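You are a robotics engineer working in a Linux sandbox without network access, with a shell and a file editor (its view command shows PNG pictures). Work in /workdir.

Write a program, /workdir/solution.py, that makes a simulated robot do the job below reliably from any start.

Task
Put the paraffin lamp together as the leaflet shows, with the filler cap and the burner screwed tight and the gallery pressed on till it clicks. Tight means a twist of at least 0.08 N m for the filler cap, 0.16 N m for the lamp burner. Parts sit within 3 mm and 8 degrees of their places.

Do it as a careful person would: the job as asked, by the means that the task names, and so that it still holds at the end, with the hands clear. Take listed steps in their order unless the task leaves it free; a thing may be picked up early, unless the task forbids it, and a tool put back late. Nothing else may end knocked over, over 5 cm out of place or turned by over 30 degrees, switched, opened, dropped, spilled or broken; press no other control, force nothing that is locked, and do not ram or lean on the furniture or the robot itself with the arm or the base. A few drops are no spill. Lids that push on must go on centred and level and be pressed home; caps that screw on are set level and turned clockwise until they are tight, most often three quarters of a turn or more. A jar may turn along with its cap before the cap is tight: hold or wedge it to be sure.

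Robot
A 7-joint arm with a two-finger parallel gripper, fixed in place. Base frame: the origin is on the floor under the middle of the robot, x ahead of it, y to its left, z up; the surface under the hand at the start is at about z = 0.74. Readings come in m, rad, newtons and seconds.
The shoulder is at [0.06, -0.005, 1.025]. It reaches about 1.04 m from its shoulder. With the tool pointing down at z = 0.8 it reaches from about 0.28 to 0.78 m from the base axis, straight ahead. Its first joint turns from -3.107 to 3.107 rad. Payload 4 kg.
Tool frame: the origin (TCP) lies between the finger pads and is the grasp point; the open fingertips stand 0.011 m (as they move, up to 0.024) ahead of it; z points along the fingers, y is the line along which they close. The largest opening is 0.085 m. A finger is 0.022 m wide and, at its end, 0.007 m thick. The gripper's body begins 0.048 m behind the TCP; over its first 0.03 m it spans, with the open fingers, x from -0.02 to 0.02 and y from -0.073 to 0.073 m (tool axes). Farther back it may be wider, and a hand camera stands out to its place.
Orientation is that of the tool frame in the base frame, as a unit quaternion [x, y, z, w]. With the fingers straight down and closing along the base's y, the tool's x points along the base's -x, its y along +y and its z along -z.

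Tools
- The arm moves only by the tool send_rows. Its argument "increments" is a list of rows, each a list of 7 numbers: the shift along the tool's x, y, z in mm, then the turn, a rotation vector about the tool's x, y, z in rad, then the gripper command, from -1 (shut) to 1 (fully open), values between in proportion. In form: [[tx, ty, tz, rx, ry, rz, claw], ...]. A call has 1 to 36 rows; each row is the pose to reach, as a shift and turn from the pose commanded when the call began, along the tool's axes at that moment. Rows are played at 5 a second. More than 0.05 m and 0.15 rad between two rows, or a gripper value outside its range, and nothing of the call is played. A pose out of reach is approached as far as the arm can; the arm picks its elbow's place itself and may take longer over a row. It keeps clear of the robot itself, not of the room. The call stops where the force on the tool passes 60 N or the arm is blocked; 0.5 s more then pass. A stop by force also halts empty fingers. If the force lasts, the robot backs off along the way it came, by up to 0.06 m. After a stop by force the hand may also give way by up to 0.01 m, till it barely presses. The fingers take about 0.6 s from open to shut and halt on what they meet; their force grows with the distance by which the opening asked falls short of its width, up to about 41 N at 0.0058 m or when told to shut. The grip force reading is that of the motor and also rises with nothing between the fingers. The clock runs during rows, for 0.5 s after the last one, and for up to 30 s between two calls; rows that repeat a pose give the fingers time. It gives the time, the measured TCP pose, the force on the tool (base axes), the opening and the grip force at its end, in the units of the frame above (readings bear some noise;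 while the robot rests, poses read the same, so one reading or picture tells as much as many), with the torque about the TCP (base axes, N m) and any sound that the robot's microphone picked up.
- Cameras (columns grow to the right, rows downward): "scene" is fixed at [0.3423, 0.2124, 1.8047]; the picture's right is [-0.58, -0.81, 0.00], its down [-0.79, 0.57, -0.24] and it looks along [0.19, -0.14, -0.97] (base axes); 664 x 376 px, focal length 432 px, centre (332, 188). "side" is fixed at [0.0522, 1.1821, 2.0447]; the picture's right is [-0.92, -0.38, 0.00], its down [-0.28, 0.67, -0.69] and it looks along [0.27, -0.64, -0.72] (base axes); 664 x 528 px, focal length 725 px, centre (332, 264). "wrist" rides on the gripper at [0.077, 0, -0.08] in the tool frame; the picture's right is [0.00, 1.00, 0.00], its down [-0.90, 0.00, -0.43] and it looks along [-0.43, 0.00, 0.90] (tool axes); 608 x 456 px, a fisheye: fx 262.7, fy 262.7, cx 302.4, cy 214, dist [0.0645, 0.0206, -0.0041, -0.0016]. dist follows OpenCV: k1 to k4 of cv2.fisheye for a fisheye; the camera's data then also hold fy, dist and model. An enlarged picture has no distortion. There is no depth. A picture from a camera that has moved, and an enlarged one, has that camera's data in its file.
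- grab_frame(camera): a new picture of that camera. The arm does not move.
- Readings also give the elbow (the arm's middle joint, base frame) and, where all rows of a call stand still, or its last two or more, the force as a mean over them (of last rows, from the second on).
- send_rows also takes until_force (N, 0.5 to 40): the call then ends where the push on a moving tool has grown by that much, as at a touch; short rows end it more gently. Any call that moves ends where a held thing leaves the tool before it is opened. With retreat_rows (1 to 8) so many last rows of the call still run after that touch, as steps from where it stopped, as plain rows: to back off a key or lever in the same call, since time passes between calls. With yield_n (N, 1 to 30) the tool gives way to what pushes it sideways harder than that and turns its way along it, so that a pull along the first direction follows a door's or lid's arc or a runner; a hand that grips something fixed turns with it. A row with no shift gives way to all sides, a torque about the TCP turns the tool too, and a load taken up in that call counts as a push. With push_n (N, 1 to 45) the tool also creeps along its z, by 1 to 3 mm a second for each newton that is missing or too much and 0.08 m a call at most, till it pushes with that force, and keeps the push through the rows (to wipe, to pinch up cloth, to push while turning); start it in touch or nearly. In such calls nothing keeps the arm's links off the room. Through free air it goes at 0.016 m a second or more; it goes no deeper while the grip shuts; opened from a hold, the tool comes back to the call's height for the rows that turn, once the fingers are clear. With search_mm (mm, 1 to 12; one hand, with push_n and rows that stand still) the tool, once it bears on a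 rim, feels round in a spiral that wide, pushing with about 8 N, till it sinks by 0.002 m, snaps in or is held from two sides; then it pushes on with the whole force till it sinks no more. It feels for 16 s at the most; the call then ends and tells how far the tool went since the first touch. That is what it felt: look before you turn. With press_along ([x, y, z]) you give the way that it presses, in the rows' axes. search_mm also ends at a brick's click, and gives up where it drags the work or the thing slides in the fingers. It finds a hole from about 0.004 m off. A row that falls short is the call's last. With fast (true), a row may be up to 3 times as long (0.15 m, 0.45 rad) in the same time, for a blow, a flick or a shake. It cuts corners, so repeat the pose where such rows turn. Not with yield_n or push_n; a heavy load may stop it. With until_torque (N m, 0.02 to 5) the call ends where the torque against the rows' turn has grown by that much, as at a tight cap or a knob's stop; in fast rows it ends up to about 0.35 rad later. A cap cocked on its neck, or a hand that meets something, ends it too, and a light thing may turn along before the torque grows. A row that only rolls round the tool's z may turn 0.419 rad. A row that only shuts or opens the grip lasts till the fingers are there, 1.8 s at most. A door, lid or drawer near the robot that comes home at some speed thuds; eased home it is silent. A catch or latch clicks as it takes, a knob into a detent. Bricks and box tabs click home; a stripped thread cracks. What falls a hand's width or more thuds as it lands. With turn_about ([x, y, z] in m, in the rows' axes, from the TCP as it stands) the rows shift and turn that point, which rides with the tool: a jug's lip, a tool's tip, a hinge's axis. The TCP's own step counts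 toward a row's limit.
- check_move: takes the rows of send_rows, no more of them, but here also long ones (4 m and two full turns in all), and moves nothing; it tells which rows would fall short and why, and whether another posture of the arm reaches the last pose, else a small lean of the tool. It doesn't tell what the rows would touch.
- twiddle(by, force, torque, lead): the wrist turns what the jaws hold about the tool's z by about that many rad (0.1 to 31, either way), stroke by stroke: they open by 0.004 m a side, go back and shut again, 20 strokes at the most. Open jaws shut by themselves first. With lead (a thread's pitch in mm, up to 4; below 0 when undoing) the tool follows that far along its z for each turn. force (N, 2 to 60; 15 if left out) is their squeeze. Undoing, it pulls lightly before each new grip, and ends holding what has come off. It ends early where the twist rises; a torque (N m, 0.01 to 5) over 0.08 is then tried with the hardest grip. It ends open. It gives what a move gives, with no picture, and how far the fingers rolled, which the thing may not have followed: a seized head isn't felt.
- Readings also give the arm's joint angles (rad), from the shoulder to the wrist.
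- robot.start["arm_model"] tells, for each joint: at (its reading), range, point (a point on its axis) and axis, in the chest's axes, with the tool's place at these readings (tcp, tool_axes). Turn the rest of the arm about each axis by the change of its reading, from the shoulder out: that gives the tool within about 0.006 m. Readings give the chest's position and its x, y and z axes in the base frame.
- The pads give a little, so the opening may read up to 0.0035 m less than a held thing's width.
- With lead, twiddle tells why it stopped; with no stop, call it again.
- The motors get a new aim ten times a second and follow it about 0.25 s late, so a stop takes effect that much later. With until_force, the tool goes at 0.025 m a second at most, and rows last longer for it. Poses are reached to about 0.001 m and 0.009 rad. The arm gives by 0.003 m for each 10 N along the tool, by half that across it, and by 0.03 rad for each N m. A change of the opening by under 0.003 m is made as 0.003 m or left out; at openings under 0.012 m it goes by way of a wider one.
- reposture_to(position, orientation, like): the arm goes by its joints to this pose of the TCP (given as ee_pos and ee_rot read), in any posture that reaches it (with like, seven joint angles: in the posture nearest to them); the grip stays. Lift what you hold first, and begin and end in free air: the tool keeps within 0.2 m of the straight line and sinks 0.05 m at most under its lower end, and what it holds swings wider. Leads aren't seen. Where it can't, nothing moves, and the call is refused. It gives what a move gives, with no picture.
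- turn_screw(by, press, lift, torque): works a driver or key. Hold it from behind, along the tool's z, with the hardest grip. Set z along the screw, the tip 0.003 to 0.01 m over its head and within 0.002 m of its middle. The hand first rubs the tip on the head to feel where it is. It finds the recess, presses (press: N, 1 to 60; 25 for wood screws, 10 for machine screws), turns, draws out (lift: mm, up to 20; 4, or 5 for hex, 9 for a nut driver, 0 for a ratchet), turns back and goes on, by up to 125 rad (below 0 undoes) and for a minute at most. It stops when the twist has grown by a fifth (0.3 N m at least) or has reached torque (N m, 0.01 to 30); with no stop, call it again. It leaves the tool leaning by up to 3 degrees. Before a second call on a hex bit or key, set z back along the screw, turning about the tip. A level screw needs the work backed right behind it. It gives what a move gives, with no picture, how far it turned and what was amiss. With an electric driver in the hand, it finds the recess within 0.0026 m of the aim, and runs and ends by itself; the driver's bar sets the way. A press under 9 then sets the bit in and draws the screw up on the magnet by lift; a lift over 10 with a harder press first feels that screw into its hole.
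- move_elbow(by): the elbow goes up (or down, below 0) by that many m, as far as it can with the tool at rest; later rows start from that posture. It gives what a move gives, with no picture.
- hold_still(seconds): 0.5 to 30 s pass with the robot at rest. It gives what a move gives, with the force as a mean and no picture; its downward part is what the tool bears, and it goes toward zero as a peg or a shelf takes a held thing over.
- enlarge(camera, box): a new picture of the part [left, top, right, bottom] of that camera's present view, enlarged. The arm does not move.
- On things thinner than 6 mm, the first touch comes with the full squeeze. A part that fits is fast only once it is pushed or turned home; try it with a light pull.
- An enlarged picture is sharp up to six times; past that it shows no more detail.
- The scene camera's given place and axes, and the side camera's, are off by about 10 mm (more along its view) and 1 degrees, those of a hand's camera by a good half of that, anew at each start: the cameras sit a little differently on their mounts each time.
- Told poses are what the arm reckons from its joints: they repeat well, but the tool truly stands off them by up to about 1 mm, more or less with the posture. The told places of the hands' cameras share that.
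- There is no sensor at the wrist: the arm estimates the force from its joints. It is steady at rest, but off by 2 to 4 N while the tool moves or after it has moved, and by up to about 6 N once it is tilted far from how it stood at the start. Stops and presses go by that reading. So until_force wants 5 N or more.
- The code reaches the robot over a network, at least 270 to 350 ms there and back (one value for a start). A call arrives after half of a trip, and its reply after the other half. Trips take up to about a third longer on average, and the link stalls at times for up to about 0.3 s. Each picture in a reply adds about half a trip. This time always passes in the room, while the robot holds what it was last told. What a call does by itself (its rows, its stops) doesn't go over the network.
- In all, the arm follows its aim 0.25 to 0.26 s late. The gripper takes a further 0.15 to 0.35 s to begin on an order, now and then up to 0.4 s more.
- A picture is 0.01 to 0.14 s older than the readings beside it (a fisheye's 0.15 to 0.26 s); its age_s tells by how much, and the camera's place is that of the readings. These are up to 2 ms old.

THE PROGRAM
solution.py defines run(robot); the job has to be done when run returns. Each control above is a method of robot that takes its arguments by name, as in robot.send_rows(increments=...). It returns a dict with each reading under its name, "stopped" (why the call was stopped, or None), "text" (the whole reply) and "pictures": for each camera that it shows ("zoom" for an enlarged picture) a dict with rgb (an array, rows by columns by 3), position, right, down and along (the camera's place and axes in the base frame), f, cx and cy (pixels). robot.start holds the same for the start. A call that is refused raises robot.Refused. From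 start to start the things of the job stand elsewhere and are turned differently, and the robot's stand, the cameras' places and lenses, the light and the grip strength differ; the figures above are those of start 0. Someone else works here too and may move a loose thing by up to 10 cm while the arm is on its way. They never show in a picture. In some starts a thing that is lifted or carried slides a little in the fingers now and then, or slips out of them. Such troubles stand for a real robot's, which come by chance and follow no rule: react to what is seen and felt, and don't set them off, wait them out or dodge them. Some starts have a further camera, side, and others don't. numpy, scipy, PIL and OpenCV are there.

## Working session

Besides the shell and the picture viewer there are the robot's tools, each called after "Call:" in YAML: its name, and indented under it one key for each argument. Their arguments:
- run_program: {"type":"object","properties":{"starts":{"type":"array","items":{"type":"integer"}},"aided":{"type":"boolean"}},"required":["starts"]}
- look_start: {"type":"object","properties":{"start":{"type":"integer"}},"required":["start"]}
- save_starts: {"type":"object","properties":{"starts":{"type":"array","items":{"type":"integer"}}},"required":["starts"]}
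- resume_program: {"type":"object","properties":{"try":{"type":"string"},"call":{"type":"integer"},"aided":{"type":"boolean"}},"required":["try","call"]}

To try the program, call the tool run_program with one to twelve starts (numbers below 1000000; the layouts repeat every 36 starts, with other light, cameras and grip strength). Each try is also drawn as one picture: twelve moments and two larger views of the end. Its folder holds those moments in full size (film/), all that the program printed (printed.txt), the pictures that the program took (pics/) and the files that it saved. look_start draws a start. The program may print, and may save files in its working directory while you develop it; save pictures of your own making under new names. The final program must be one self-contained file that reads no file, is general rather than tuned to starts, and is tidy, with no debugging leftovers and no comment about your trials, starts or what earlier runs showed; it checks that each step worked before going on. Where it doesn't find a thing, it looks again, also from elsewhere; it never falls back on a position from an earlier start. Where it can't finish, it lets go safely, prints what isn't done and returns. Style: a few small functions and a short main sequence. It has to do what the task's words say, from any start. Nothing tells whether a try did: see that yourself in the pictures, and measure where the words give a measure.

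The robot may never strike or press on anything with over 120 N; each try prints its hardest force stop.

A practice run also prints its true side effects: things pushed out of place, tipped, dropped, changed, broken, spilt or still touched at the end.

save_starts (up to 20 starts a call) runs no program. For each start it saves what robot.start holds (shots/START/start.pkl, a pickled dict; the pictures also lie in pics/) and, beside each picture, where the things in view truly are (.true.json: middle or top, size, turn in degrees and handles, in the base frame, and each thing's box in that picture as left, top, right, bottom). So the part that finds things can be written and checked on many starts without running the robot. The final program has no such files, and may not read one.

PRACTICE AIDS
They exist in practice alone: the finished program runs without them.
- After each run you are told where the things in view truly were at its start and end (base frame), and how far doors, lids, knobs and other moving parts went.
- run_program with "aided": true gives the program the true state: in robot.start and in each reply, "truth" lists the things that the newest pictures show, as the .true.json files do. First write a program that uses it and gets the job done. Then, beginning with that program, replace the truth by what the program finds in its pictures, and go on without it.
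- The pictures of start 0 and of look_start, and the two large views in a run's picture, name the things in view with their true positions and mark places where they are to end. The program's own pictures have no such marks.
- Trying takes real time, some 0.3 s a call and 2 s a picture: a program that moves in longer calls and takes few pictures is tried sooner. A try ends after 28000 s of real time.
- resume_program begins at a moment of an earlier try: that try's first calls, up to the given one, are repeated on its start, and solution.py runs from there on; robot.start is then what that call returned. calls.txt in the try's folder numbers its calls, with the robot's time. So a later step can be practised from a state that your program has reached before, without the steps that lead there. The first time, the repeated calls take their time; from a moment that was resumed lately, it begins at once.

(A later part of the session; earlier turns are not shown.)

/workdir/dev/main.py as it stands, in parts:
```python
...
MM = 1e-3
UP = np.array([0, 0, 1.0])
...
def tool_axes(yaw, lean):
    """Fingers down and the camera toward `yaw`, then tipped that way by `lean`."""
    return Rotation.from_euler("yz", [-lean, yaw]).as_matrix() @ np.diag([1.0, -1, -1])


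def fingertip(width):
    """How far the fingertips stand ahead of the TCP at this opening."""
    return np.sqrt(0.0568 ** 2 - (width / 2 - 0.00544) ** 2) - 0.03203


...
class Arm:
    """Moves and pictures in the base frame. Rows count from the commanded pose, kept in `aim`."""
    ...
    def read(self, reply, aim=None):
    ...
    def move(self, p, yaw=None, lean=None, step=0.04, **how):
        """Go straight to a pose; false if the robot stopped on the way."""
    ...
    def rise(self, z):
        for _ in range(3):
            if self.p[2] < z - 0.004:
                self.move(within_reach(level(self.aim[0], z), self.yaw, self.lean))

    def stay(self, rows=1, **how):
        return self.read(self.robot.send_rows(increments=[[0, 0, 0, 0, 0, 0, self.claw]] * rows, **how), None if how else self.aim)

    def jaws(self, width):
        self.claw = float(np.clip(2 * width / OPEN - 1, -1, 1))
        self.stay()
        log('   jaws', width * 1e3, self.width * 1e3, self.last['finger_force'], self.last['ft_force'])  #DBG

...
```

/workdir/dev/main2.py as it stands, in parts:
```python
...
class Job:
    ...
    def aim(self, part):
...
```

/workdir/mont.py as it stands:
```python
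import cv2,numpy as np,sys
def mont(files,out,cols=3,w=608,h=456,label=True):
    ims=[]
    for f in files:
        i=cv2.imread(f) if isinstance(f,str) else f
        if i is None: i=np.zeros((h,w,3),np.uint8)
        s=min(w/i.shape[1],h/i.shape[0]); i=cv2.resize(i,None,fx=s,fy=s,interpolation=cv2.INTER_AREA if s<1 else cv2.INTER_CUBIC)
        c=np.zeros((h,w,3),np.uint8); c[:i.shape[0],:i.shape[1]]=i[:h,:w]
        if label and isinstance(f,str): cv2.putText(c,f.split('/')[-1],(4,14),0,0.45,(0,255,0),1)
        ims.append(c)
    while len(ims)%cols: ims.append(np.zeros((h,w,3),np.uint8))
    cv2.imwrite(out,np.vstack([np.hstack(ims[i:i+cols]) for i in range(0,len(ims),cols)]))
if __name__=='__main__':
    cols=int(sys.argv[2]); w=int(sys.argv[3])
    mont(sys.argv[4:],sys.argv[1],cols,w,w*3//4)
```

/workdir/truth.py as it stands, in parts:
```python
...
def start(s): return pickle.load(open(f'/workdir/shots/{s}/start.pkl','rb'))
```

```bash
cd /workdir && sed -n 300,400p dev/main.py; ls runs/016_start1 | head -20; sed -n 325,350p runs/016_start1/calls.txt
```

```text
def clearance(p, R, width, bodies):
    """The least gap between the hand, taken as a set of balls, and the bodies, taken as posts."""
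    half, tip = width / 2 / MM, fingertip(width) / MM
    fingers = [(0, s * y, z, r) for s in (-1, 1) for y, z, r in ((half + 2, tip - 12, 12), (half + 18, tip - 50, 16), (half / 2 + 32, -55, 20))]
    balls = np.array(fingers + [(0, 0, -70, 24), (0, 0, -110, 45), (0, 0, -170, 50), (0, 0, -240, 50), (82, 0, -92, 24), (55, 0, -150, 45), (-48, 0, -120, 24)]) * MM
    centres = p + balls[:, :3] @ R.T
    posts = [(b.foot + b.axes[:, 2] * z * MM, r * MM) for b in bodies for r, z in b.part.profile]
    return min((np.hypot(np.maximum(0, apart(centres, top) - r), np.maximum(0, centres[:, 2] - top[2])) - balls[:, 3]).min() for top, r in posts)


def choose_pose(body, leans, others):
    """The yaw and lean for holding `body` that keep clear of the `others` and within reach."""
    def merit(pose):
        p = grasp_point(body, *pose)
        gap = clearance(p, tool_axes(*pose), opening(body.part), others)
        strain = max(0, overreach(p, *pose), overreach(p + UP * 0.05, *pose))
        return min(gap, 0.02) / 0.01 - strain / 0.004 - 0.2 * abs(pose[0] - azimuth(body.foot)) - pose[1]

    return max(product(azimuth(body.foot) + np.arange(-2.4, 2.41, 0.2), leans), key=merit)


class Arm:
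    """Moves and pictures in the base frame. Rows count from the commanded pose, kept in `aim`."""

    def __init__(self, robot):
        self.robot, self.claw, self.trim = robot, 1.0, np.zeros(6)
        self.read(robot.start)
        self.n = 0  #DBG

    def read(self, reply, aim=None):
        self.p, self.R = np.array(reply["ee_pos"]), Rotation.from_quat(reply["ee_rot"]).as_matrix()
        self.width, self.stopped = reply["grip_width"], reply["stopped"]
        self.last = reply  #DBG
        if 'heard' in reply['text']: log('  HEARD', [l for l in reply['text'].splitlines() if 'heard' in l])  #DBG
        if aim is None or self.stopped or np.linalg.norm(aim[0] - self.p) > 4 * MM:
            self.aim = self.p, self.R
        else:
            drift = Rotation.from_matrix(aim[1].T @ self.R).as_rotvec()
            self.aim = aim[0] + 0.1 * (self.p - aim[0]), aim[1] @ Rotation.from_rotvec(0.1 * drift).as_matrix()
        if aim is None or self.stopped:
            turn = np.arctan2(self.R[0, 1], -self.R[1, 1]) - azimuth(self.p)
            self.yaw = azimuth(self.p) + (turn + np.pi) % (2 * np.pi) - np.pi
            self.lean = np.arctan2(self.R[2, 0], -self.R[2, 2])
        return reply

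    def move(self, p, yaw=None, lean=None, step=0.04, **how):
        """Go straight to a pose; false if the robot stopped on the way."""
        start = np.r_[self.aim[0], self.yaw, self.lean]
        goal = np.r_[p, self.yaw if yaw is None else yaw, self.lean if lean is None else lean]
        count = int(np.ceil(max(1, np.linalg.norm((goal - start)[:3]) / step, np.linalg.norm((goal - start)[3:]) / 0.12)))
        path = np.linspace(start, goal, count + 1)[1:]
        for first in range(0, count, 24):
            (origin, axes), rows = self.aim, []
            for pose in path[first:first + 24]:
                turn = Rotation.from_matrix(axes.T @ tool_axes(*pose[3:])).as_rotvec()
                rows.append([*(axes.T @ (pose[:3] - origin) / MM).tolist(), *turn.tolist(), self.claw])
            self.yaw, self.lean = pose[3:]
            self.read(self.robot.send_rows(increments=rows, **how), (pose[:3], tool_axes(*pose[3:])))
            log('   move', p * 1e3, goal[3:], 'err', (self.p - p) * 1e3, 'rot', Rotation.from_matrix(self.R @ tool_axes(*pose[3:]).T).as_rotvec() * 1e3, 'F', self.last['ft_force'], 'q', np.array(self.last['joint angles']), 'w', self.width * 1e3, (self.stopped or '')[:150], how or '')  #DBG
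            if self.stopped:
                return False
        return True

    def rise(self, z):
        for _ in range(3):
            if self.p[2] < z - 0.004:
                self.move(within_reach(level(self.aim[0], z), self.yaw, self.lean))

    def stay(self, rows=1, **how):
        return self.read(self.robot.send_rows(increments=[[0, 0, 0, 0, 0, 0, self.claw]] * rows, **how), None if how else self.aim)

    def jaws(self, width):
        self.claw = float(np.clip(2 * width / OPEN - 1, -1, 1))
        self.stay()
        log('   jaws', width * 1e3, self.width * 1e3, self.last['finger_force'], self.last['ft_force'])  #DBG

    def unfold(self, p, yaw, lean):
        """Go to a pose by the joints, into the posture with the elbow up."""
        R = tool_axes(yaw, lean)
        turn = azimuth(p - WRIST_TO_TCP * R[:, 2])
        self.read(self.robot.reposture_to(position=p.tolist(), orientation=Rotation.from_matrix(R).as_quat().tolist(), like=[turn, 0.7, 0, 1.3, 0, 1.1 - lean, yaw - turn]))

    def look(self, bodies=(), margin=0.0, tag=''):
        """Settle and take a wrist picture, enlarged round `bodies` if any are given."""
        self.read(self.robot.hold_still(seconds=0.5), self.aim)
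        if not bodies:
            r = self.robot.grab_frame(camera="wrist"); picture = r["pictures"]["wrist"]
        else:
            whole = View(self.robot.start["pictures"]["wrist"], self)
            pixels = whole.pixels(np.concatenate([body.hull(margin) for body in bodies]))
            middle = np.clip((pixels.min(0) + pixels.max(0)) / 2, 20, whole.size - 20)
            half = np.clip(np.ptp(pixels, axis=0).max() / 2 + 6, 38, 220)
            box = np.r_[np.maximum(middle - half, 0), np.minimum(middle + half, whole.size)]
            r = self.robot.enlarge(camera="wrist", box=box.tolist()); picture = r["pictures"]["zoom"]
        self.truth = r.get('truth')  #DBG
        self.n += 1; name = f'{self.n:03d}_{tag}'.replace(' ', '_')  #DBG
        pickle.dump(dict(pic={k: v for k, v in picture.items() if k != 'rgb'}, p=self.p, R=self.R, trim=self.trim, truth=r.get('truth'), w=self.width, yaw=self.yaw, lean=self.lean, bodies=[(b.part.name, b.foot, b.axes) for b in bodies]), open(name + '.pkl', 'wb'))  #DBG
        cv2.imwrite(name + '.png', picture['rgb'][..., ::-1])  #DBG
        return View(picture, self)


001_survey.pkl
001_survey.png
002_survey.pkl
002_survey.png
003_survey.pkl
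003_survey.png
004_survey.pkl
004_survey.png
005_survey.pkl
005_survey.png
006_survey.pkl
006_survey.png
007_survey.pkl
007_survey.png
008_survey.pkl
008_survey.png
009_survey.pkl
009_survey.png
010_survey.pkl
010_survey.png
325 702.4 s send_rows
326 705.3 s send_rows
327 706.6 s hold_still
328 707.0 s enlarge
329 709.1 s send_rows
330 710.2 s send_rows
331 711.5 s hold_still
332 711.9 s enlarge
333 713.2 s send_rows
334 714.3 s send_rows
335 715.5 s send_rows
336 717.0 s send_rows
337 718.4 s send_rows
338 722.2 s send_rows
339 725.5 s send_rows
340 728.7 s send_rows
341 732.5 s send_rows
342 736.4 s send_rows
343 739.7 s send_rows
344 740.9 s send_rows
345 741.9 s send_rows
346 743.0 s send_rows
347 744.6 s send_rows
```

```bash
cd /workdir && grep -n "== chimney gallery" runs/016_start1/log.txt; awk '/== chimney gallery/{f=1} f' runs/016_start1/log.txt | cut -c1-260 | tail -32; ls runs/016_start1/*gallery*png; for s in 2 4 5; do grep -A2 -B0 "PRESS" runs/016_start$s/log.txt | grep -E "PRESS|HEARD" | cut -c1-200; done
```

```text
215:== chimney gallery 574.1 38.3
  last [ 0.25 -0.24  0.  ] 0.88 y -0.31 | true [0.682, 0.194, 0.754] foot 0.744 yaw 4.0 tilt 0
   jaws 0.0 50.4 25.2 [-0.6, -1.4, 0.8]
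   move [681.83 194.9  807.53] [0.3 0. ] err [-0.73  0.   -0.93] rot [-0.61  3.96 -1.38] F [-0.6, -0.1, 1.2] q [ 0.23  1.05 -0.18  0.93  0.17  1.18 -0.09] w 50.4  
   move [681.75 194.9  928.48] [0.3 0. ] err [-0.75  0.   -0.18] rot [0.  0.  0.6] F [-0.7, -1.3, 0.3] q [ 0.24  0.95 -0.18  0.75  0.15  1.46 -0.06] w 50.4  
   move [ 554.65 -106.98  928.48] [-0.21 -0.  ] err [-0.05  0.48 -0.28] rot [ 1.78 -0.16  0.16] F [0.9, 1.2, 0.9] q [-0.28  0.57 -0.1   1.47  0.06  1.11 -0.04] w 50.4  
   move [ 554.65 -106.98  926.92] [-0.21 -0.  ] err [ 0.45  0.08 -0.22] rot [-0.2   0.06  2.15] F [-0.2, 0.7, 2.5] q [-0.28  0.57 -0.1   1.47  0.06  1.1  -0.05] w 50.4  {'until_force': 10}
  hold held top [ 0.18 -0.06  8.87] d [-0.3   0.12  0.44] tilt [0.12 0.16 0.  ] 0.85 w 50.4 | true [0.555, -0.108, 0.908] foot 0.898 yaw -26.0 tilt 0
  lamp [-0.11 -0.01  0.  ] 0.85 | true [0.619, -0.121, 0.804] foot 0.74 yaw -101.0 tilt 0
   move [ 619.24 -120.89  927.35] [-0.21  0.  ] err [ 0.16 -0.51 -1.35] rot [0.23 2.09 0.16] F [0.5, -1.3, 1.3] q [-0.26  0.72 -0.09  1.19  0.06  1.23 -0.04] w 50.4  
   move [ 619.24 -120.89  889.85] [-0.21  0.  ] err [ 0.26 -0.31 -0.35] rot [0.02 0.1  0.16] F [-1.4, -0.3, 1.5] q [-0.26  0.76 -0.08  1.25  0.06  1.13 -0.04] w 50.4  {'until_force': 7}
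   move [ 619.24 -120.89  883.85] [-0.21  0.  ] err [0.16 0.09 2.65] rot [0.02 0.1  0.16] F [-1.6, 0.5, 5.3] q [-0.26  0.76 -0.08  1.26  0.07  1.13 -0.04] w 50.4  {'until_force': 6}
  LOWER [ 0.15  0.09 -0.35] False
  hold seated top [ 0.19 -0.06  8.84] d [ 0.01  0.   -0.03] tilt [-0.04  0.04  0.  ] 0.82 w 50.4 | true [0.62, -0.121, 0.868] foot 0.858 yaw -26.0 tilt 0
   jaws 66.0 66.4 0.1 [-0.2, -0.1, 0.6]
   move [ 619.29 -120.86  919.5 ] [-0.21  0.  ] err [-0.19  0.16 -1.3 ] rot [0.02 0.1  0.16] F [0.8, -0.3, 1.9] q [-0.26  0.73 -0.08  1.21  0.06  1.21 -0.04] w 66.4  
  sits [ 0.46  0.16 -0.14] top [ 0.46  0.16 -0.14] tilt 0.01 0.93 | true [0.62, -0.121, 0.868] foot 0.858 yaw -26.0 tilt 0 | true [0.619, -0.121, 0.804] foot 0.74 yaw -101.0 tilt 0
   move [ 619.29 -120.84  928.48] [-0.21  0.  ] err [ 0.01 -0.06 -0.68] rot [0.02 0.1  0.16] F [0.4, -0.8, 0.4] q [-0.26  0.72 -0.08  1.19  0.06  1.23 -0.04] w 66.4  
   move [ 619.9  -120.66  928.48] [-0.21  0.  ] err [ 0.7  -0.54 -0.48] rot [ 0.    0.   -0.22] F [1.4, -1.2, -1.0] q [-0.26  0.72 -0.08  1.19  0.06  1.24 -0.04] w 66.4  
   move [ 619.9  -120.66  917.98] [-0.21  0.  ] err [ 0.5  -0.54 -0.68] rot [ 0.21  1.99 -0.22] F [0.4, -1.0, 2.5] q [-0.26  0.73 -0.08  1.21  0.06  1.21 -0.04] w 66.4  {'until_force': 10}
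   jaws 44.0 44.4 0.1 [0.4, -1.2, 2.6]
   move [ 619.9  -120.66  903.28] [-0.21  0.  ] err [ 0.3  -0.24 -0.38] rot [ 0.21  1.99 -0.22] F [0.8, -1.1, 2.5] q [-0.26  0.74 -0.08  1.23  0.06  1.17 -0.04] w 44.4  {'until_force': 10}
  PRESS 12 [ 1.1  -0.44 -3.88] [0.5, -1.5, 8.6] 48.4
  PRESS 18 [ 2.    1.16 -3.18] [0.0, 1.0, 17.8] 43.1
  PRESS 24 [ 2.5   0.96 -3.78] [-2.2, 1.2, 23.9] 44.4
  PRESS 30 [  2.8   -4.54 -19.68] [-1.0, -3.7, 20.8] 44.0
  PRESS 36 [  3.1   -5.34 -23.58] [-6.8, -2.5, 33.9] 52.4
  PRESS 42 [  4.5   -1.34 -46.08] [-3.5, 1.1, 30.5] 86.9
   move [ 624.4  -122.    922.98] [-0.21  0.02] err [ -3.7    0.5  -19.98] rot [13.92 15.45  2.18] F [-0.2, -0.7, 0.6] q [-0.26  0.74 -0.08  1.23  0.05  1.17 -0.03] w 46.9 stopped in row 2: the held thing left the tool; the commanded pose is now the measured o
   move [ 620.7  -121.5   922.98] [-0.21  0.  ] err [-0.1   0.4  -0.78] rot [ 4.38  0.45 -2.  ] F [0.2, -0.8, 1.8] q [-0.26  0.73 -0.08  1.2   0.05  1.22 -0.03] w 44.4  
   move [ 620.69 -121.46  946.48] [-0.21  0.  ] err [ 0.21 -0.14 -0.08] rot [ 4.38  0.45 -0.01] F [1.3, -0.4, 1.6] q [-0.26  0.71 -0.08  1.15  0.05  1.28 -0.03] w 44.4  
   move [ 523.17 -100.41  976.4 ] [-0.21  0.  ] err [-0.17  0.11 -0.1 ] rot [ 4.17 -1.54 -2.  ] F [-0.4, -0.4, 1.6] q [-0.28  0.45 -0.09  1.51  0.04  1.18 -0.03] w 44.4  
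END 744.6 50.24
runs/016_start1/055_chimney_gallery_over.png
runs/016_start1/056_chimney_gallery_hover.png
runs/016_start1/057_chimney_gallery_last.png
runs/016_start1/058_chimney_gallery_held.png
runs/016_start1/070_chimney_gallery_over.png
runs/016_start1/071_chimney_gallery_hover.png
runs/016_start1/072_chimney_gallery_last.png
runs/016_start1/073_chimney_gallery_held.png
runs/016_start1/075_chimney_gallery_seated.png
runs/016_start1/076_chimney_gallery_done.png
  PRESS 12 [ 0.83 -0.45 -1.14] [-1.6, -0.3, 12.3] 44.5
  HEARD ['heard: snap']
  PRESS 18 [ 1.03  0.05 -3.24] [-2.4, 1.8, 16.7] 47.3
  PRESS 12 [ 1.05 -0.21 -1.06] [-0.9, 1.3, 11.7] 44.8
  HEARD ['heard: snap']
  PRESS 18 [ 2.15  2.19 -1.96] [-0.3, 1.8, 18.4] 42.2
  PRESS 12 [ 1.   -0.7  -1.44] [-3.6, 0.0, 11.7] 44.7
  HEARD ['heard: snap']
  PRESS 18 [ 1.2  -0.5  -2.24] [-2.4, -2.3, 18.8] 42.9
```

```bash
cd /workdir && python3 mont.py v/g.png 3 420 runs/016_start1/056_chimney_gallery_hover.png runs/016_start1/075_chimney_gallery_seated.png runs/016_start1/076_chimney_gallery_done.png
```

```text
(no output)
```

View /workdir/v/g.png

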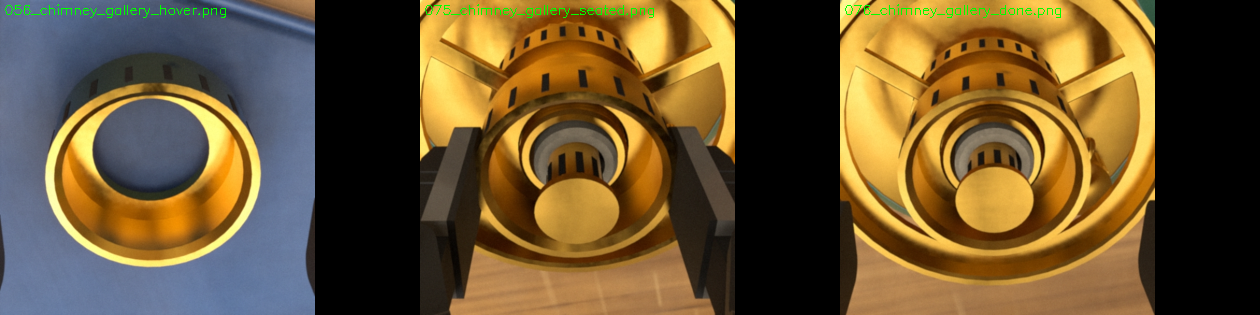

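```bash
cd /workdir && cat > dev/exp_press.py <<'EOF'

def run(robot):
    arm = Arm(robot)
    rim = np.array([619.5, -120.9, 878.0]) * MM
    for w in (0.036, 0.040, 0.032):
        arm.move(rim + UP * 0.04, -0.21, 0)
        arm.jaws(w)
        arm.move(rim + UP * (fingertip(w) + 0.002), until_force=10)
        for push in (8, 14, 20, 26, 32, 38):
            r = arm.stay(8, push_n=push)
            d = (arm.p - UP * fingertip(w) - rim) * 1e3
            print(w, push, d, r['ft_force'], r['moment'], round(arm.width * 1e3, 1), r['finger_force'], 'heard' in r['text'])
            if push in (14, 26, 38):
                cv2.imwrite(f'p_{w}_{push}.png', robot.enlarge(camera='wrist', box=[180, 120, 420, 360])['pictures']['zoom']['rgb'][..., ::-1])
            if d[2] < -7: break
        arm.rise(rim[2] + 0.045)
EOF
sed '/^def run(robot):/,$d' dev/main.py > solution.py && cat dev/exp_press.py >> solution.py
```

```text
(no output)
```

Call:
resume_program:
  try: "016_start1"
  call: 332

```text
start 1: the program ran to its end; ended at 775 s after 37 calls; force stops 0; side effects: none; picture: runs/017_start1/film.png
truly, at the start (base frame, m): green lamp fount middle [0.619, -0.121, 0.804], turned -99.0 degrees; wick sleeve middle [0.52, 0.08, 0.771], turned -90.0 degrees; flame spreader middle [0.6, 0.075, 0.765], turned -90.0 degrees; shade ring middle [0.553, -0.305, 0.749], turned -93.0 degrees; glass chimney middle [0.526, -0.439, 0.809], turned -46.0 degrees; white lamp shade middle [0.664, -0.405, 0.787], turned -93.0 degrees; smoke cap middle [0.68, 0.08, 0.759], turned -90.0 degrees; filler cap middle [0.537, 0.23, 0.751], turned -122.0 degrees; lamp burner middle [0.6, 0.195, 0.769], turned -90.0 degrees; chimney gallery middle [0.68, 0.195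, 0.754], turned 0.0 degrees; blue lamp tray middle [0.6, 0.135, 0.752], turned -90.0 degrees
truly, at the end (base frame, m): green lamp fount middle [0.62, -0.121, 0.804], turned -101.0 degrees; wick sleeve middle [0.62, -0.122, 0.843], turned -117.0 degrees; flame spreader middle [0.62, -0.122, 0.869], turned -113.0 degrees; shade ring middle [0.62, -0.121, 0.85], turned -73.0 degrees; glass chimney middle [0.526, -0.439, 0.809], turned -46.0 degrees; white lamp shade middle [0.664, -0.405, 0.787], turned -93.0 degrees; smoke cap middle [0.68, 0.08, 0.759], turned -90.0 degrees; filler cap middle [0.58, -0.148, 0.825], turned -140.0 degrees; lamp burner middle [0.617, -0.125, 0.842], turned 58.0 degrees; chimney gallery middle [0.62, -0.121, 0.867], turned -22.0 degrees; lamp leaflet middle [0.864, -0.108, 0.873], turned -87.0 degrees; red lamp tray middle [0.609, -0.356, 0.745], turned -93.0 degrees; blue lamp tray middle [0.6, 0.135, 0.752], turned -90.0 degrees
0.036 8 [ 0.3  -0.9  -0.66] [-1.9, -0.8, 7.2] [0.23, -0.1, 0.0] 36.7 0.0 False
0.036 14 [ 0.5  -2.6  -3.06] [-0.2, -2.7, 11.2] [-0.01, 0.22, 0.04] 36.3 0.1 False
0.036 20 [-0.2  -7.5  -4.86] [-5.6, -7.8, 18.4] [0.03, 0.16, -0.01] 34.8 5.5 True
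0.036 26 [-0.5  -9.7  -8.26] [-7.4, -7.9, 26.4] [-0.25, 0.26, -0.08] 42.0 10.3 False
0.04 8 [ 0.8   0.5  -1.77] [-1.8, -0.5, 7.3] [0.24, -0.03, 0.05] 39.6 0.0 False
0.04 14 [ 0.9   0.7  -1.87] [-3.7, 0.1, 13.4] [0.21, 0.02, 0.05] 40.5 1.2 False
0.04 20 [ 0.9   0.8  -2.17] [-3.8, 0.0, 19.7] [0.19, 0.08, 0.06] 41.1 2.9 False
0.04 26 [ 1.1   0.4  -3.17] [-5.9, 1.7, 24.9] [-0.16, -0.05, 0.07] 44.9 5.7 False
0.04 32 [ 1.4   0.6  -2.17] [-7.3, 0.4, 31.4] [0.17, 0.22, 0.06] 39.2 6.3 False
0.04 38 [ 1.5   0.3  -7.07] [-7.3, 1.5, 33.2] [0.23, 0.24, -0.01] 57.2 13.5 False
0.032 8 [ 0.6   0.3  -2.18] [-0.7, -1.4, 7.9] [0.12, 0.13, 0.01] 31.9 0.2 False
0.032 14 [ 0.6   0.2  -2.48] [-2.9, -1.3, 14.0] [0.14, 0.17, 0.01] 32.3 0.8 False
0.032 20 [ 0.2  -2.1  -3.48] [-4.4, -1.5, 20.0] [-0.26, 0.02, 0.01] 34.1 2.7 False
0.032 26 [-0.6  -7.9  -6.88] [-6.7, -8.9, 21.5] [-0.28, 0.22, -0.14] 37.2 7.1 False
0.032 32 [-0.5  -8.4  -7.68] [-9.2, -8.2, 31.2] [-0.01, 0.15, -0.12] 38.1 9.9 False
```

```bash
cd /workdir && python3 mont.py v/g.png 3 400 runs/017_start1/p_0.036_14.png runs/017_start1/p_0.036_26.png runs/017_start1/p_0.04_14.png runs/017_start1/p_0.04_26.png runs/017_start1/p_0.04_38.png runs/017_start1/p_0.032_14.png
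```

```text
(no output)
```

View /workdir/v/g.png

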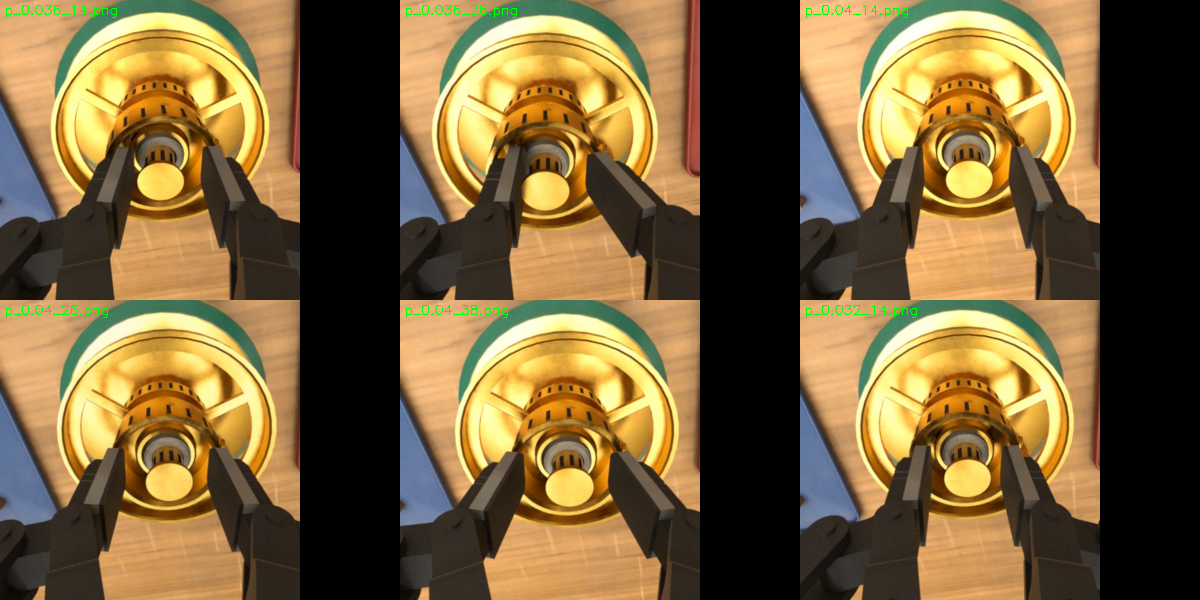

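```bash
cd /workdir && cat > dev/exp_press.py <<'EOF'

def run(robot):
    arm = Arm(robot)
    rim = np.array([619.5, -120.9, 878.0]) * MM
    for w, lean in ((0.042, 0.9), (0.041, 0), (0.042, 0.6)):
        R = tool_axes(-0.21, lean)
        p = rim - fingertip(w) * R[:, 2] + (0.011 * R[:, 0] if lean else 0)
        arm.move(p + UP * 0.04, -0.21, lean)
        arm.jaws(w)
        arm.move(p + UP * 0.002, until_force=10)
        for depth in (0, 2, 3, 4, 5, 6, 7, 8, 10, 12):
            arm.move(p - UP * depth * MM, step=0.001)
            h = 'heard' in arm.last['text']
            r = arm.stay(2)
            d = (arm.p - p) * 1e3
            print(w, lean, depth, d, 'aim', (arm.aim[0] - p) * 1e3, r['ft_force'], round(arm.width * 1e3, 1), r['finger_force'], h or 'heard' in r['text'])
            if depth in (5, 10):
                cv2.imwrite(f'p_{lean}_{depth}.png', robot.enlarge(camera='wrist', box=[180, 120, 420, 360])['pictures']['zoom']['rgb'][..., ::-1])
            if r['ft_force'][2] > 36: break
        arm.move(p + UP * 0.04); arm.move(p + UP * 0.04)
EOF
sed '/^def run(robot):/,$d' dev/main.py > solution.py && cat dev/exp_press.py >> solution.py
```

```text
(no output)
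```

Call:
resume_program:
  try: "016_start1"
  call: 332

```text
start 1: the program ran to its end; ended at 836 s after 81 calls; force stops 0; side effects: none; picture: runs/018_start1/film.png
truly, at the start (base frame, m): green lamp fount middle [0.619, -0.121, 0.804], turned -99.0 degrees; wick sleeve middle [0.52, 0.08, 0.771], turned -90.0 degrees; flame spreader middle [0.6, 0.075, 0.765], turned -90.0 degrees; shade ring middle [0.553, -0.305, 0.749], turned -93.0 degrees; glass chimney middle [0.526, -0.439, 0.809], turned -46.0 degrees; white lamp shade middle [0.664, -0.405, 0.787], turned -93.0 degrees; smoke cap middle [0.68, 0.08, 0.759], turned -90.0 degrees; filler cap middle [0.537, 0.23, 0.751], turned -122.0 degrees; lamp burner middle [0.6, 0.195, 0.769], turned -90.0 degrees; chimney gallery middle [0.68, 0.195, 0.754], turned 0.0 degrees; blue lamp tray middle [0.6, 0.135, 0.752], turned -90.0 degrees
truly, at the end (base frame, m): green lamp fount middle [0.62, -0.121, 0.804], turned -101.0 degrees; wick sleeve middle [0.62, -0.122, 0.843], turned -115.0 degrees; flame spreader middle [0.62, -0.121, 0.869], turned -112.0 degrees; shade ring middle [0.62, -0.122, 0.85], turned -74.0 degrees; glass chimney middle [0.526, -0.439, 0.809], turned -46.0 degrees; white lamp shade middle [0.664, -0.405, 0.787], turned -93.0 degrees; smoke cap middle [0.68, 0.08, 0.759], turned -90.0 degrees; filler cap middle [0.58, -0.148, 0.825], turned -141.0 degrees; lamp burner middle [0.617, -0.126, 0.842], turned 58.0 degrees; chimney gallery middle [0.62, -0.121, 0.867], turned -24.0 degrees; lamp leaflet middle [0.864, -0.108, 0.873], turned -87.0 degrees; red lamp tray middle [0.609, -0.356, 0.745], turned -93.0 degrees; blue lamp tray middle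 [0.6, 0.135, 0.752], turned -90.0 degrees
.4 False
0.042 0.9 3 [ 0.62 -0.86 -0.86] aim [ 0.12 -0.16 -2.59] [-1.5, -1.8, 4.6] 42.5 0.2 False
0.042 0.9 4 [ 0.52 -0.76 -1.06] aim [ 0.1  -0.15 -3.44] [-1.2, -2.4, 6.9] 42.5 0.1 False
0.042 0.9 5 [ 0.62 -0.46 -1.16] aim [ 0.53 -0.55 -1.07] [-1.7, -3.0, 8.4] 42.5 0.3 False
0.042 0.9 6 [ 0.92  0.04 -1.76] aim [ 0.92 -0.05 -1.67] [-2.6, -3.2, 15.1] 42.9 1.5 False
0.042 0.9 7 [-0.18 -2.36 -3.06] aim [ 0.63 -2.09 -3.51] [-4.0, -3.1, 21.8] 37.6 3.0 True
0.042 0.9 8 [ 0.12 -2.16 -2.66] aim [ 0.12 -2.07 -2.75] [-1.8, -1.6, 2.6] 42.0 0.0 False
0.042 0.9 10 [ 1.32 -1.46 -3.36] aim [ 0.69 -1.37 -3.18] [-2.9, -2.5, 13.1] 43.6 0.5 False
0.042 0.9 12 [ 1.62 -0.66 -8.86] aim [  0.34  -0.17 -11.4 ] [-0.9, -4.6, 16.6] 40.0 1.4 False
0.041 0 0 [ 0.1  -0.1  -0.24] aim [ 0.01 -0.02 -0.08] [1.5, 0.0, 2.5] 42.5 0.0 False
0.041 0 2 [ 0.3   0.2  -1.94] aim [ 0.06  0.04 -1.99] [-0.4, 1.4, 3.3] 42.5 0.2 False
0.041 0 3 [ 0.3   0.   -1.74] aim [ 0.07  0.01 -2.76] [0.1, -0.5, 5.4] 40.7 0.1 False
0.041 0 4 [ 0.4   0.   -1.74] aim [ 0.08  0.   -3.57] [-0.5, -0.5, 6.3] 40.7 0.1 False
0.041 0 5 [ 0.2   0.   -1.74] aim [ 0.04  0.   -4.38] [0.8, -0.9, 8.6] 40.7 0.1 False
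0.041 0 6 [ 0.2   0.   -1.84] aim [ 0.2   0.   -1.84] [0.5, -0.9, 10.2] 41.1 0.7 False
0.041 0 7 [ 0.8  -1.   -1.74] aim [ 0.8  -0.91 -1.56] [-3.9, -2.3, 16.0] 38.5 1.6 False
0.041 0 8 [ 0.9  -0.4  -2.14] aim [ 0.9  -0.4  -2.14] [-5.1, -3.0, 25.8] 39.6 4.7 False
0.041 0 10 [ 0.9  -2.   -2.64] aim [ 0.99 -1.55 -2.28] [-3.6, -2.0, 35.4] 40.5 8.1 False
0.041 0 12 [  1.8   -0.4  -13.24] aim [  1.8   -0.4  -13.24] [-0.6, 1.0, 8.5] 45.5 0.8 False
0.042 0.6 0 [-0.1   0.33 -1.76] aim [-0.02  0.06 -0.33] [-0.3, -0.3, 2.0] 41.6 0.3 False
0.042 0.6 2 [-0.1   0.33 -1.96] aim [-0.02  0.06 -1.99] [-1.3, -0.1, 4.4] 41.6 0.3 False
0.042 0.6 3 [-0.1   0.33 -1.96] aim [-0.02  0.06 -2.8 ] [-1.2, -0.2, 4.6] 41.6 0.3 False
0.042 0.6 4 [-0.1   0.43 -2.16] aim [-0.02  0.07 -3.64] [-2.3, 0.1, 6.2] 42.0 0.4 False
0.042 0.6 5 [-0.1   0.43 -2.26] aim [-0.02  0.08 -4.48] [-3.2, 0.2, 9.0] 42.0 0.5 False
0.042 0.6 6 [-0.    0.13 -2.46] aim [-0.    0.03 -5.33] [-3.4, 1.1, 10.1] 42.5 1.3 False
0.042 0.6 7 [ 0.1   0.33 -2.56] aim [ 0.01  0.24 -2.56] [-4.9, 0.5, 13.3] 42.9 2.4 False
0.042 0.6 8 [ 2.    0.13 -8.86] aim [ 0.34 -0.   -8.16] [-1.6, -1.1, 10.7] 40.0 0.0 False
0.042 0.6 10 [ 1.9   0.13 -8.86] aim [ 0.36  0.03 -9.78] [-1.4, -1.2, 11.8] 40.0 0.1 False
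0.042 0.6 12 [ 2.   -0.07 -8.96] aim [  0.38  -0.   -11.42] [-2.3, -0.4, 14.4] 40.5 0.7 False
```

```bash
cd /workdir && cat > dev/exp_press.py <<'EOF'

def run(robot):
    arm = Arm(robot)
    rim = np.array([619.5, -120.9, 878.0]) * MM
    first = True
    for w, dx, dy, depth in ((0.041, 0, 0, 10), (0.041, 0, 0, 12), (0.041, 0, 1.2, 10), (0.041, 0, -1.2, 10), (0.041, 1.5, 0, 10), (0.043, 0, 0, 10), (0.043, 0, 1.2, 10), (0.043, 0, 0, 13), (0.039, 0, 0, 10), (0.039, 0, 1.2, 10), (0.039, 0, 0, 13), (0.041, 0, 0, 14)):
        p = rim + UP * (fingertip(w) - (0 if first else 0.0016)) + np.array([dx, dy, 0]) * MM
        first = False
        arm.move(p + UP * 0.02, -0.21, 0)
        arm.jaws(0.05); arm.jaws(w)
        arm.move(p + UP * 0.002, until_force=10)
        p0 = arm.p - p
        r = robot.send_rows(increments=[[0, 0, (2 + depth) * k / 3, 0, 0, 0, arm.claw] for k in (1, 2, 3)])
        print(w, dx, dy, depth, 'from', p0 * 1e3, 'to', (np.array(r['ee_pos']) - p) * 1e3, r['ft_force'], round(r['grip_width'] * 1e3, 1), r['finger_force'], 'heard' in r['text'], r['stopped'])
        r = arm.read(robot.send_rows(increments=[[0, 0, -(2 + depth), 0, 0, 0, arm.claw]]))
EOF
sed '/^def run(robot):/,$d' dev/main.py > solution.py && cat dev/exp_press.py >> solution.py
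```

```text
(no output)
```

Call:
resume_program:
  try: "016_start1"
  call: 332

```text
start 1: the program ran to its end; ended at 812 s after 72 calls; force stops 0; side effects: none; picture: runs/019_start1/film.png
truly, at the start (base frame, m): green lamp fount middle [0.619, -0.121, 0.804], turned -99.0 degrees; wick sleeve middle [0.52, 0.08, 0.771], turned -90.0 degrees; flame spreader middle [0.6, 0.075, 0.765], turned -90.0 degrees; shade ring middle [0.553, -0.305, 0.749], turned -93.0 degrees; glass chimney middle [0.526, -0.439, 0.809], turned -46.0 degrees; white lamp shade middle [0.664, -0.405, 0.787], turned -93.0 degrees; smoke cap middle [0.68, 0.08, 0.759], turned -90.0 degrees; filler cap middle [0.537, 0.23, 0.751], turned -122.0 degrees; lamp burner middle [0.6, 0.195, 0.769], turned -90.0 degrees; chimney gallery middle [0.68, 0.195, 0.754], turned 0.0 degrees; blue lamp tray middle [0.6, 0.135, 0.752], turned -90.0 degrees
truly, at the end (base frame, m): green lamp fount middle [0.62, -0.121, 0.804], turned -101.0 degrees; wick sleeve middle [0.62, -0.122, 0.843], turned -115.0 degrees; flame spreader middle [0.62, -0.121, 0.869], turned -111.0 degrees; shade ring middle [0.619, -0.122, 0.85], turned -74.0 degrees; glass chimney middle [0.526, -0.439, 0.809], turned -46.0 degrees; white lamp shade middle [0.664, -0.405, 0.787], turned -93.0 degrees; smoke cap middle [0.68, 0.08, 0.759], turned -90.0 degrees; filler cap middle [0.58, -0.148, 0.825], turned -141.0 degrees; lamp burner middle [0.617, -0.126, 0.842], turned 58.0 degrees; chimney gallery middle [0.62, -0.121, 0.867], turned -26.0 degrees; lamp leaflet middle [0.864, -0.108, 0.873], turned -87.0 degrees; red lamp tray middle [0.609, -0.356, 0.745], turned -93.0 degrees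; blue lamp tray middle [0.6, 0.135, 0.752], turned -90.0 degrees
0.041 0 0 10 from [0.1  0.1  1.76] to [ 1.4   0.7  -1.34] [-0.4, 0.8, 10.8] 43.6 2.1 False None
0.041 0 0 12 from [0.   0.4  2.26] to [ 0.9   1.5  -0.24] [-3.0, 0.8, 16.0] 39.6 0.0 True None
0.041 0 1.2 10 from [0.   0.2  1.66] to [ 0.5   0.6  -0.34] [-3.9, -0.2, 16.2] 42.0 2.3 False None
0.041 0 -1.2 10 from [-0.2  -0.1   2.16] to [-0.3  -0.5  -0.54] [-2.0, 0.9, 15.1] 41.6 1.7 False None
0.041 1.5 0 10 from [-0.1   0.3   1.96] to [ 0.2   0.7  -0.44] [-6.1, -0.5, 17.4] 42.0 2.3 False None
0.043 0 0 10 from [0.1  0.1  1.85] to [ 0.    0.2  -0.45] [-3.3, 1.1, 14.8] 43.6 2.1 False None
0.043 0 1.2 10 from [0.1  0.   1.55] to [ 0.2  -0.1  -0.75] [-4.6, 0.9, 16.9] 44.0 2.6 False None
0.043 0 0 13 from [-0.1   0.1   1.55] to [ 0.7   0.5  -1.05] [-1.4, 2.2, 18.2] 46.0 0.1 False None
0.039 0 0 10 from [-0.6 -0.2  1.4] to [-0.2 -0.2 -0.5] [-5.3, 0.9, 17.1] 39.6 2.1 False None
0.039 0 1.2 10 from [ 0.4 -0.1  2.4] to [ 0.6  0.  -0.4] [-3.5, 1.4, 14.3] 39.6 2.2 False None
0.039 0 0 13 from [-0.3 -0.3  2.4] to [ 0.1 -0.2 -0.6] [-6.1, -1.2, 19.2] 40.0 2.5 False None
0.041 0 0 14 from [ 0.1  -0.3   1.96] to [ 1.    0.1  -0.14] [-5.4, -0.6, 22.3] 38.5 7.4 False None
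```

```bash
cd /workdir && cat > dev/exp_press.py <<'EOF'

def run(robot):
    arm = Arm(robot)
    rim = np.array([619.5, -120.9, 878.0]) * MM
    first = True
    for w, dx, dy, depth in ((0.041, 0.8, 0.8, 16), (0.041, 0, 0, 16), (0.041, 0, 1.2, 18), (0.041, 0, -1.2, 18), (0.041, 1.5, 0, 18), (0.043, 0, 0, 18), (0.043, 0, 1.2, 18), (0.039, 0, 0, 18), (0.039, 0, 1.2, 18), (0.041, 0, 0, 22), (0.039, 0, 0, 22), (0.043, 0, 0, 22)):
        p = rim + UP * (fingertip(w) - (0 if first else 0.0016)) + np.array([dx, dy, 0]) * MM
        first = False
        arm.move(p + UP * 0.02, -0.21, 0)
        arm.jaws(0.05); arm.jaws(w)
        arm.move(p + UP * 0.002, until_force=10)
        p0 = arm.p - p
        r = robot.send_rows(increments=[[0, 0, (2 + depth) * k / 4, 0, 0, 0, arm.claw] for k in (1, 2, 3, 4)])
        print(w, dx, dy, depth, 'from', p0 * 1e3, 'to', (np.array(r['ee_pos']) - p) * 1e3, r['ft_force'], round(r['grip_width'] * 1e3, 1), r['finger_force'], 'heard' in r['text'], r['stopped'])
        if r['stopped']: arm.read(r); arm.move(p + UP * 0.002); continue
        r = arm.read(robot.send_rows(increments=[[0, 0, -(2 + depth), 0, 0, 0, arm.claw]]))
        if r['stopped']: print(r['stopped'][:80])
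EOF
sed '/^def run(robot):/,$d' dev/main.py > solution.py && cat dev/exp_press.py >> solution.py
```

```text
(no output)
```

Call:
resume_program:
  try: "016_start1"
  call: 332

```text
start 1: the program ran to its end; ended at 819 s after 72 calls; force stops 0; side effects: none; picture: runs/020_start1/film.png
truly, at the start (base frame, m): green lamp fount middle [0.619, -0.121, 0.804], turned -99.0 degrees; wick sleeve middle [0.52, 0.08, 0.771], turned -90.0 degrees; flame spreader middle [0.6, 0.075, 0.765], turned -90.0 degrees; shade ring middle [0.553, -0.305, 0.749], turned -93.0 degrees; glass chimney middle [0.526, -0.439, 0.809], turned -46.0 degrees; white lamp shade middle [0.664, -0.405, 0.787], turned -93.0 degrees; smoke cap middle [0.68, 0.08, 0.759], turned -90.0 degrees; filler cap middle [0.537, 0.23, 0.751], turned -122.0 degrees; lamp burner middle [0.6, 0.195, 0.769], turned -90.0 degrees; chimney gallery middle [0.68, 0.195, 0.754], turned 0.0 degrees; blue lamp tray middle [0.6, 0.135, 0.752], turned -90.0 degrees
truly, at the end (base frame, m): green lamp fount middle [0.62, -0.121, 0.804], turned -101.0 degrees; wick sleeve middle [0.62, -0.122, 0.843], turned -115.0 degrees; flame spreader middle [0.62, -0.121, 0.869], turned -111.0 degrees; shade ring middle [0.62, -0.122, 0.85], turned -74.0 degrees; glass chimney middle [0.526, -0.439, 0.809], turned -46.0 degrees; white lamp shade middle [0.664, -0.405, 0.787], turned -93.0 degrees; smoke cap middle [0.68, 0.08, 0.759], turned -90.0 degrees; filler cap middle [0.58, -0.148, 0.825], turned -141.0 degrees; lamp burner middle [0.617, -0.126, 0.842], turned 58.0 degrees; chimney gallery middle [0.62, -0.121, 0.867], turned -27.0 degrees; lamp leaflet middle [0.864, -0.108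, 0.873], turned -87.0 degrees; red lamp tray middle [0.609, -0.356, 0.745], turned -93.0 degrees; blue lamp tray middle [0.6, 0.135, 0.752], turned -90.0 degrees
0.041 0.8 0.8 16 from [0.3  0.1  1.86] to [ 1.    0.4  -3.24] [-5.9, 0.7, 19.8] 46.9 4.3 True None
stopped in row 1: the held thing left the tool; the commanded pose is now the me
0.041 0 0 16 from [-0.1   0.1   1.16] to [ 0.5   0.4  -1.14] [-5.9, 1.4, 23.5] 44.4 2.6 False None
stopped in row 1: the held thing left the tool; the commanded pose is now the me
0.041 0 1.2 18 from [ 0.3  -0.3   1.66] to [ 0.9   0.3  -0.14] [-4.7, 0.9, 25.6] 40.0 0.1 False None
stopped in row 1: the held thing left the tool; the commanded pose is now the me
0.041 0 -1.2 18 from [-0.2  -0.1   2.16] to [ 0.1  -0.6  -1.94] [-6.1, 1.0, 27.2] 46.4 6.2 False None
stopped in row 1: the held thing left the tool; the commanded pose is now the me
0.041 1.5 0 18 from [0.1  0.4  2.16] to [ 0.8   0.6  -2.14] [-4.3, 0.0, 24.3] 48.8 6.0 False None
stopped in row 1: the held thing left the tool; the commanded pose is now the me
0.043 0 0 18 from [ 0.3  -0.7   1.75] to [ 0.8  -0.5  -1.55] [-5.4, 0.5, 24.5] 48.4 5.7 False None
stopped in row 1: the held thing left the tool; the commanded pose is now the me
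0.043 0 1.2 18 from [0.3  0.1  1.45] to [ 1.1   1.1  -2.55] [-4.0, 1.0, 24.7] 51.3 6.7 False None
stopped in row 1: the held thing left the tool; the commanded pose is now the me
0.039 0 0 18 from [-0.5  0.2  1.4] to [ 0.8  0.1 -1.7] [-7.8, 1.4, 25.1] 44.4 5.4 False None
stopped in row 1: the held thing left the tool; the commanded pose is now the me
0.039 0 1.2 18 from [0.  0.5 2.2] to [ 0.6  1.3 -2.1] [-5.9, 2.5, 25.6] 44.9 5.8 False None
0.041 0 0 22 from [-0.3   1.1   2.16] to [ 0.4   0.6  -0.64] [-9.3, 3.1, 35.7] 40.0 12.1 False None
stopped in row 1: the held thing left the tool; the commanded pose is now the me
0.039 0 0 22 from [0.2 0.3 1.9] to [ 1.   0.5 -2.3] [-8.5, 2.1, 30.7] 47.5 8.4 False None
stopped in row 1: the held thing left the tool; the commanded pose is now the me
0.043 0 0 22 from [ 0.   -0.1   1.35] to [ 0.7   0.   -4.05] [-5.2, 0.2, 27.9] 56.8 8.2 False None
stopped in row 1: the held thing left the tool; the commanded pose is now the me
```

```bash
cd /workdir && grep -n twiddle runs/016_start1/calls.txt | tr '\n' ';'; echo; grep TWIDDLE runs/016_start1/log.txt | cut -c1-330
```

```text
87:87 178.4 s twiddle;89:89 189.1 s twiddle;91:91 199.9 s twiddle;93:93 210.7 s twiddle;95:95 221.8 s twiddle;97:97 232.6 s twiddle;99:99 243.4 s twiddle;101:101 254.2 s twiddle;103:103 271.5 s twiddle;171:171 382.9 s twiddle;173:173 395.4 s twiddle;175:175 408.2 s twiddle;177:177 420.7 s twiddle;179:179 433.3 s twiddle;181:181 446.0 s twiddle;183:183 458.4 s twiddle;185:185 477.9 s twiddle;
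  TWIDDLE 1.4 yaw -0.7 err [ 0.7  -0.42 -1.07] None
  TWIDDLE 2.79 yaw -0.7 err [ 0.7   0.08 -0.67] None
  TWIDDLE 4.19 yaw -0.7 err [ 0.   -0.32 -1.87] None
  TWIDDLE 5.58 yaw -0.7 err [ 0.4  -0.02 -2.27] None
  TWIDDLE 6.98 yaw -0.7 err [-0.4  -0.02 -2.47] None
  TWIDDLE 8.38 yaw -0.71 err [-0.2  -0.22 -3.67] None
  TWIDDLE 9.77 yaw -0.7 err [ 0.   -0.22 -3.47] None
  TWIDDLE 11.17 yaw -0.7 err [-0.4  -0.22 -4.17] None
  TWIDDLE 12.21 yaw -0.7 err [-0.1  -0.22 -4.87] the twist at the wrist rose to the torque asked for
  TWIDDLE 2.01 yaw -1.0 err [ 0.21  0.12 -0.54] None
  TWIDDLE 4.01 yaw -1.0 err [ 0.51 -0.38 -1.34] None
  TWIDDLE 6.02 yaw -1.0 err [ 0.31 -0.18 -2.34] None
  TWIDDLE 8.03 yaw -1.0 err [ 0.11  0.32 -2.84] None
  TWIDDLE 10.04 yaw -1.0 err [-0.09  0.72 -4.14] None
  TWIDDLE 12.04 yaw -1.0 err [-0.09  0.52 -4.84] None
  TWIDDLE 14.05 yaw -1.0 err [ 0.31 -0.18 -5.54] None
  TWIDDLE 15.51 yaw -0.63 err [-0.19  0.42 -6.44] the twist at the wrist rose to the torque asked for
```

```bash
cd /workdir && cat > dev/exp_tw.py <<'EOF'

def run(robot):
    arm = Arm(robot)
    print(robot.start['text'][-600:])
    arm.jaws(0)
    r0 = arm.stay(3)
    print('w', arm.width, r0['moment'], r0['finger_force'])
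    R0 = arm.R
    out = []
    for k in range(16):
        r = robot.send_rows(increments=[[0, 0, 0, 0, 0, -0.012, -1]] * 3)
        a = Rotation.from_matrix(R0.T @ Rotation.from_quat(r['ee_rot']).as_matrix()).as_rotvec()[2]
        out.append(f"{a:.3f}:{r['moment'][2]}")
    print(' '.join(out))
    arm.read(r); arm.jaws(0.04)
    print('free', arm.stay(3)['moment'])
EOF
sed '/^def run(robot):/,$d' dev/main.py > solution.py && cat dev/exp_tw.py >> solution.py
```

```text
(no output)
```

Call:
resume_program:
  try: "016_start1"
  call: 103

```text
start 1: the program ran to its end; ended at 301 s after 20 calls; force stops 0; side effects: none; picture: runs/021_start1/film.png
truly, at the start (base frame, m): green lamp fount middle [0.619, -0.121, 0.804], turned -99.0 degrees; wick sleeve middle [0.52, 0.08, 0.771], turned -90.0 degrees; flame spreader middle [0.6, 0.075, 0.765], turned -90.0 degrees; shade ring middle [0.553, -0.305, 0.749], turned -93.0 degrees; glass chimney middle [0.526, -0.439, 0.809], turned -46.0 degrees; white lamp shade middle [0.664, -0.405, 0.787], turned -93.0 degrees; smoke cap middle [0.68, 0.08, 0.759], turned -90.0 degrees; filler cap middle [0.537, 0.23, 0.751], turned -122.0 degrees; lamp burner middle [0.6, 0.195, 0.769], turned -90.0 degrees; chimney gallery middle [0.68, 0.195, 0.754], turned 0.0 degrees; blue lamp tray middle [0.6, 0.135, 0.752], turned -90.0 degrees
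truly, at the end (base frame, m): green lamp fount middle [0.619, -0.121, 0.804], turned -99.0 degrees; wick sleeve middle [0.52, 0.08, 0.771], turned -90.0 degrees; flame spreader middle [0.6, 0.075, 0.765], turned -90.0 degrees; shade ring middle [0.553, -0.305, 0.749], turned -93.0 degrees; glass chimney middle [0.526, -0.439, 0.809], turned -46.0 degrees; white lamp shade middle [0.664, -0.405, 0.787], turned -93.0 degrees; smoke cap middle [0.68, 0.08, 0.759], turned -90.0 degrees; filler cap middle [0.58, -0.15, 0.825], turned -130.0 degrees; lamp burner middle [0.6, 0.195, 0.769], turned -90.0 degrees; chimney gallery middle [0.68, 0.195, 0.754], turned 0.0 degrees; red lamp tray middle [0.609, -0.356, 0.745], turned -93.0 degrees; lamp leaflet middle [0.864, -0.108, 0.873], turned -87.0 degrees; blue lamp tray middle [0.6, 0.135, 0.752], turned -90.0 degrees
clock: 271.5
ee_pos: [0.5805, -0.149, 0.8457]
ee_rot: [0.999, -0.037, -0.001, -0.003]
ft_force: [-0.4, -0.4, 1.9]
mean force: [-0.27, -0.54, 1.83]
moment: [0.07, -0.02, -0.05]
grip_width: 0.0356
finger_force: 0.0
joint angles: [-0.29, 0.742, -0.01, 1.438, 0.003, 0.963, 0.208]
elbow: [0.331, -0.0871, 1.3349]
chest position: [0.0, -0.0001, 1.0248]
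chest axes: [[1.0, 0.0, 0.0], [0.0, 1.0, 0.0], [0.0, 0.0, 1.0]]
fingers rolled: 1.047
strokes: 3
stopped: the twist at the wrist rose to the torque asked for
w 0.0235 [0.05, -0.01, -0.04] 25.5
-0.006:-0.13 -0.018:-0.16 -0.028:-0.13 -0.042:-0.08 -0.056:-0.07 -0.066:-0.1 -0.082:-0.06 -0.096:-0.03 -0.104:-0.06 -0.114:-0.1 -0.130:-0.09 -0.140:-0.11 -0.154:-0.08 -0.164:-0.1 -0.180:-0.07 -0.186:-0.1
free [-0.05, -0.08, -0.05]
```

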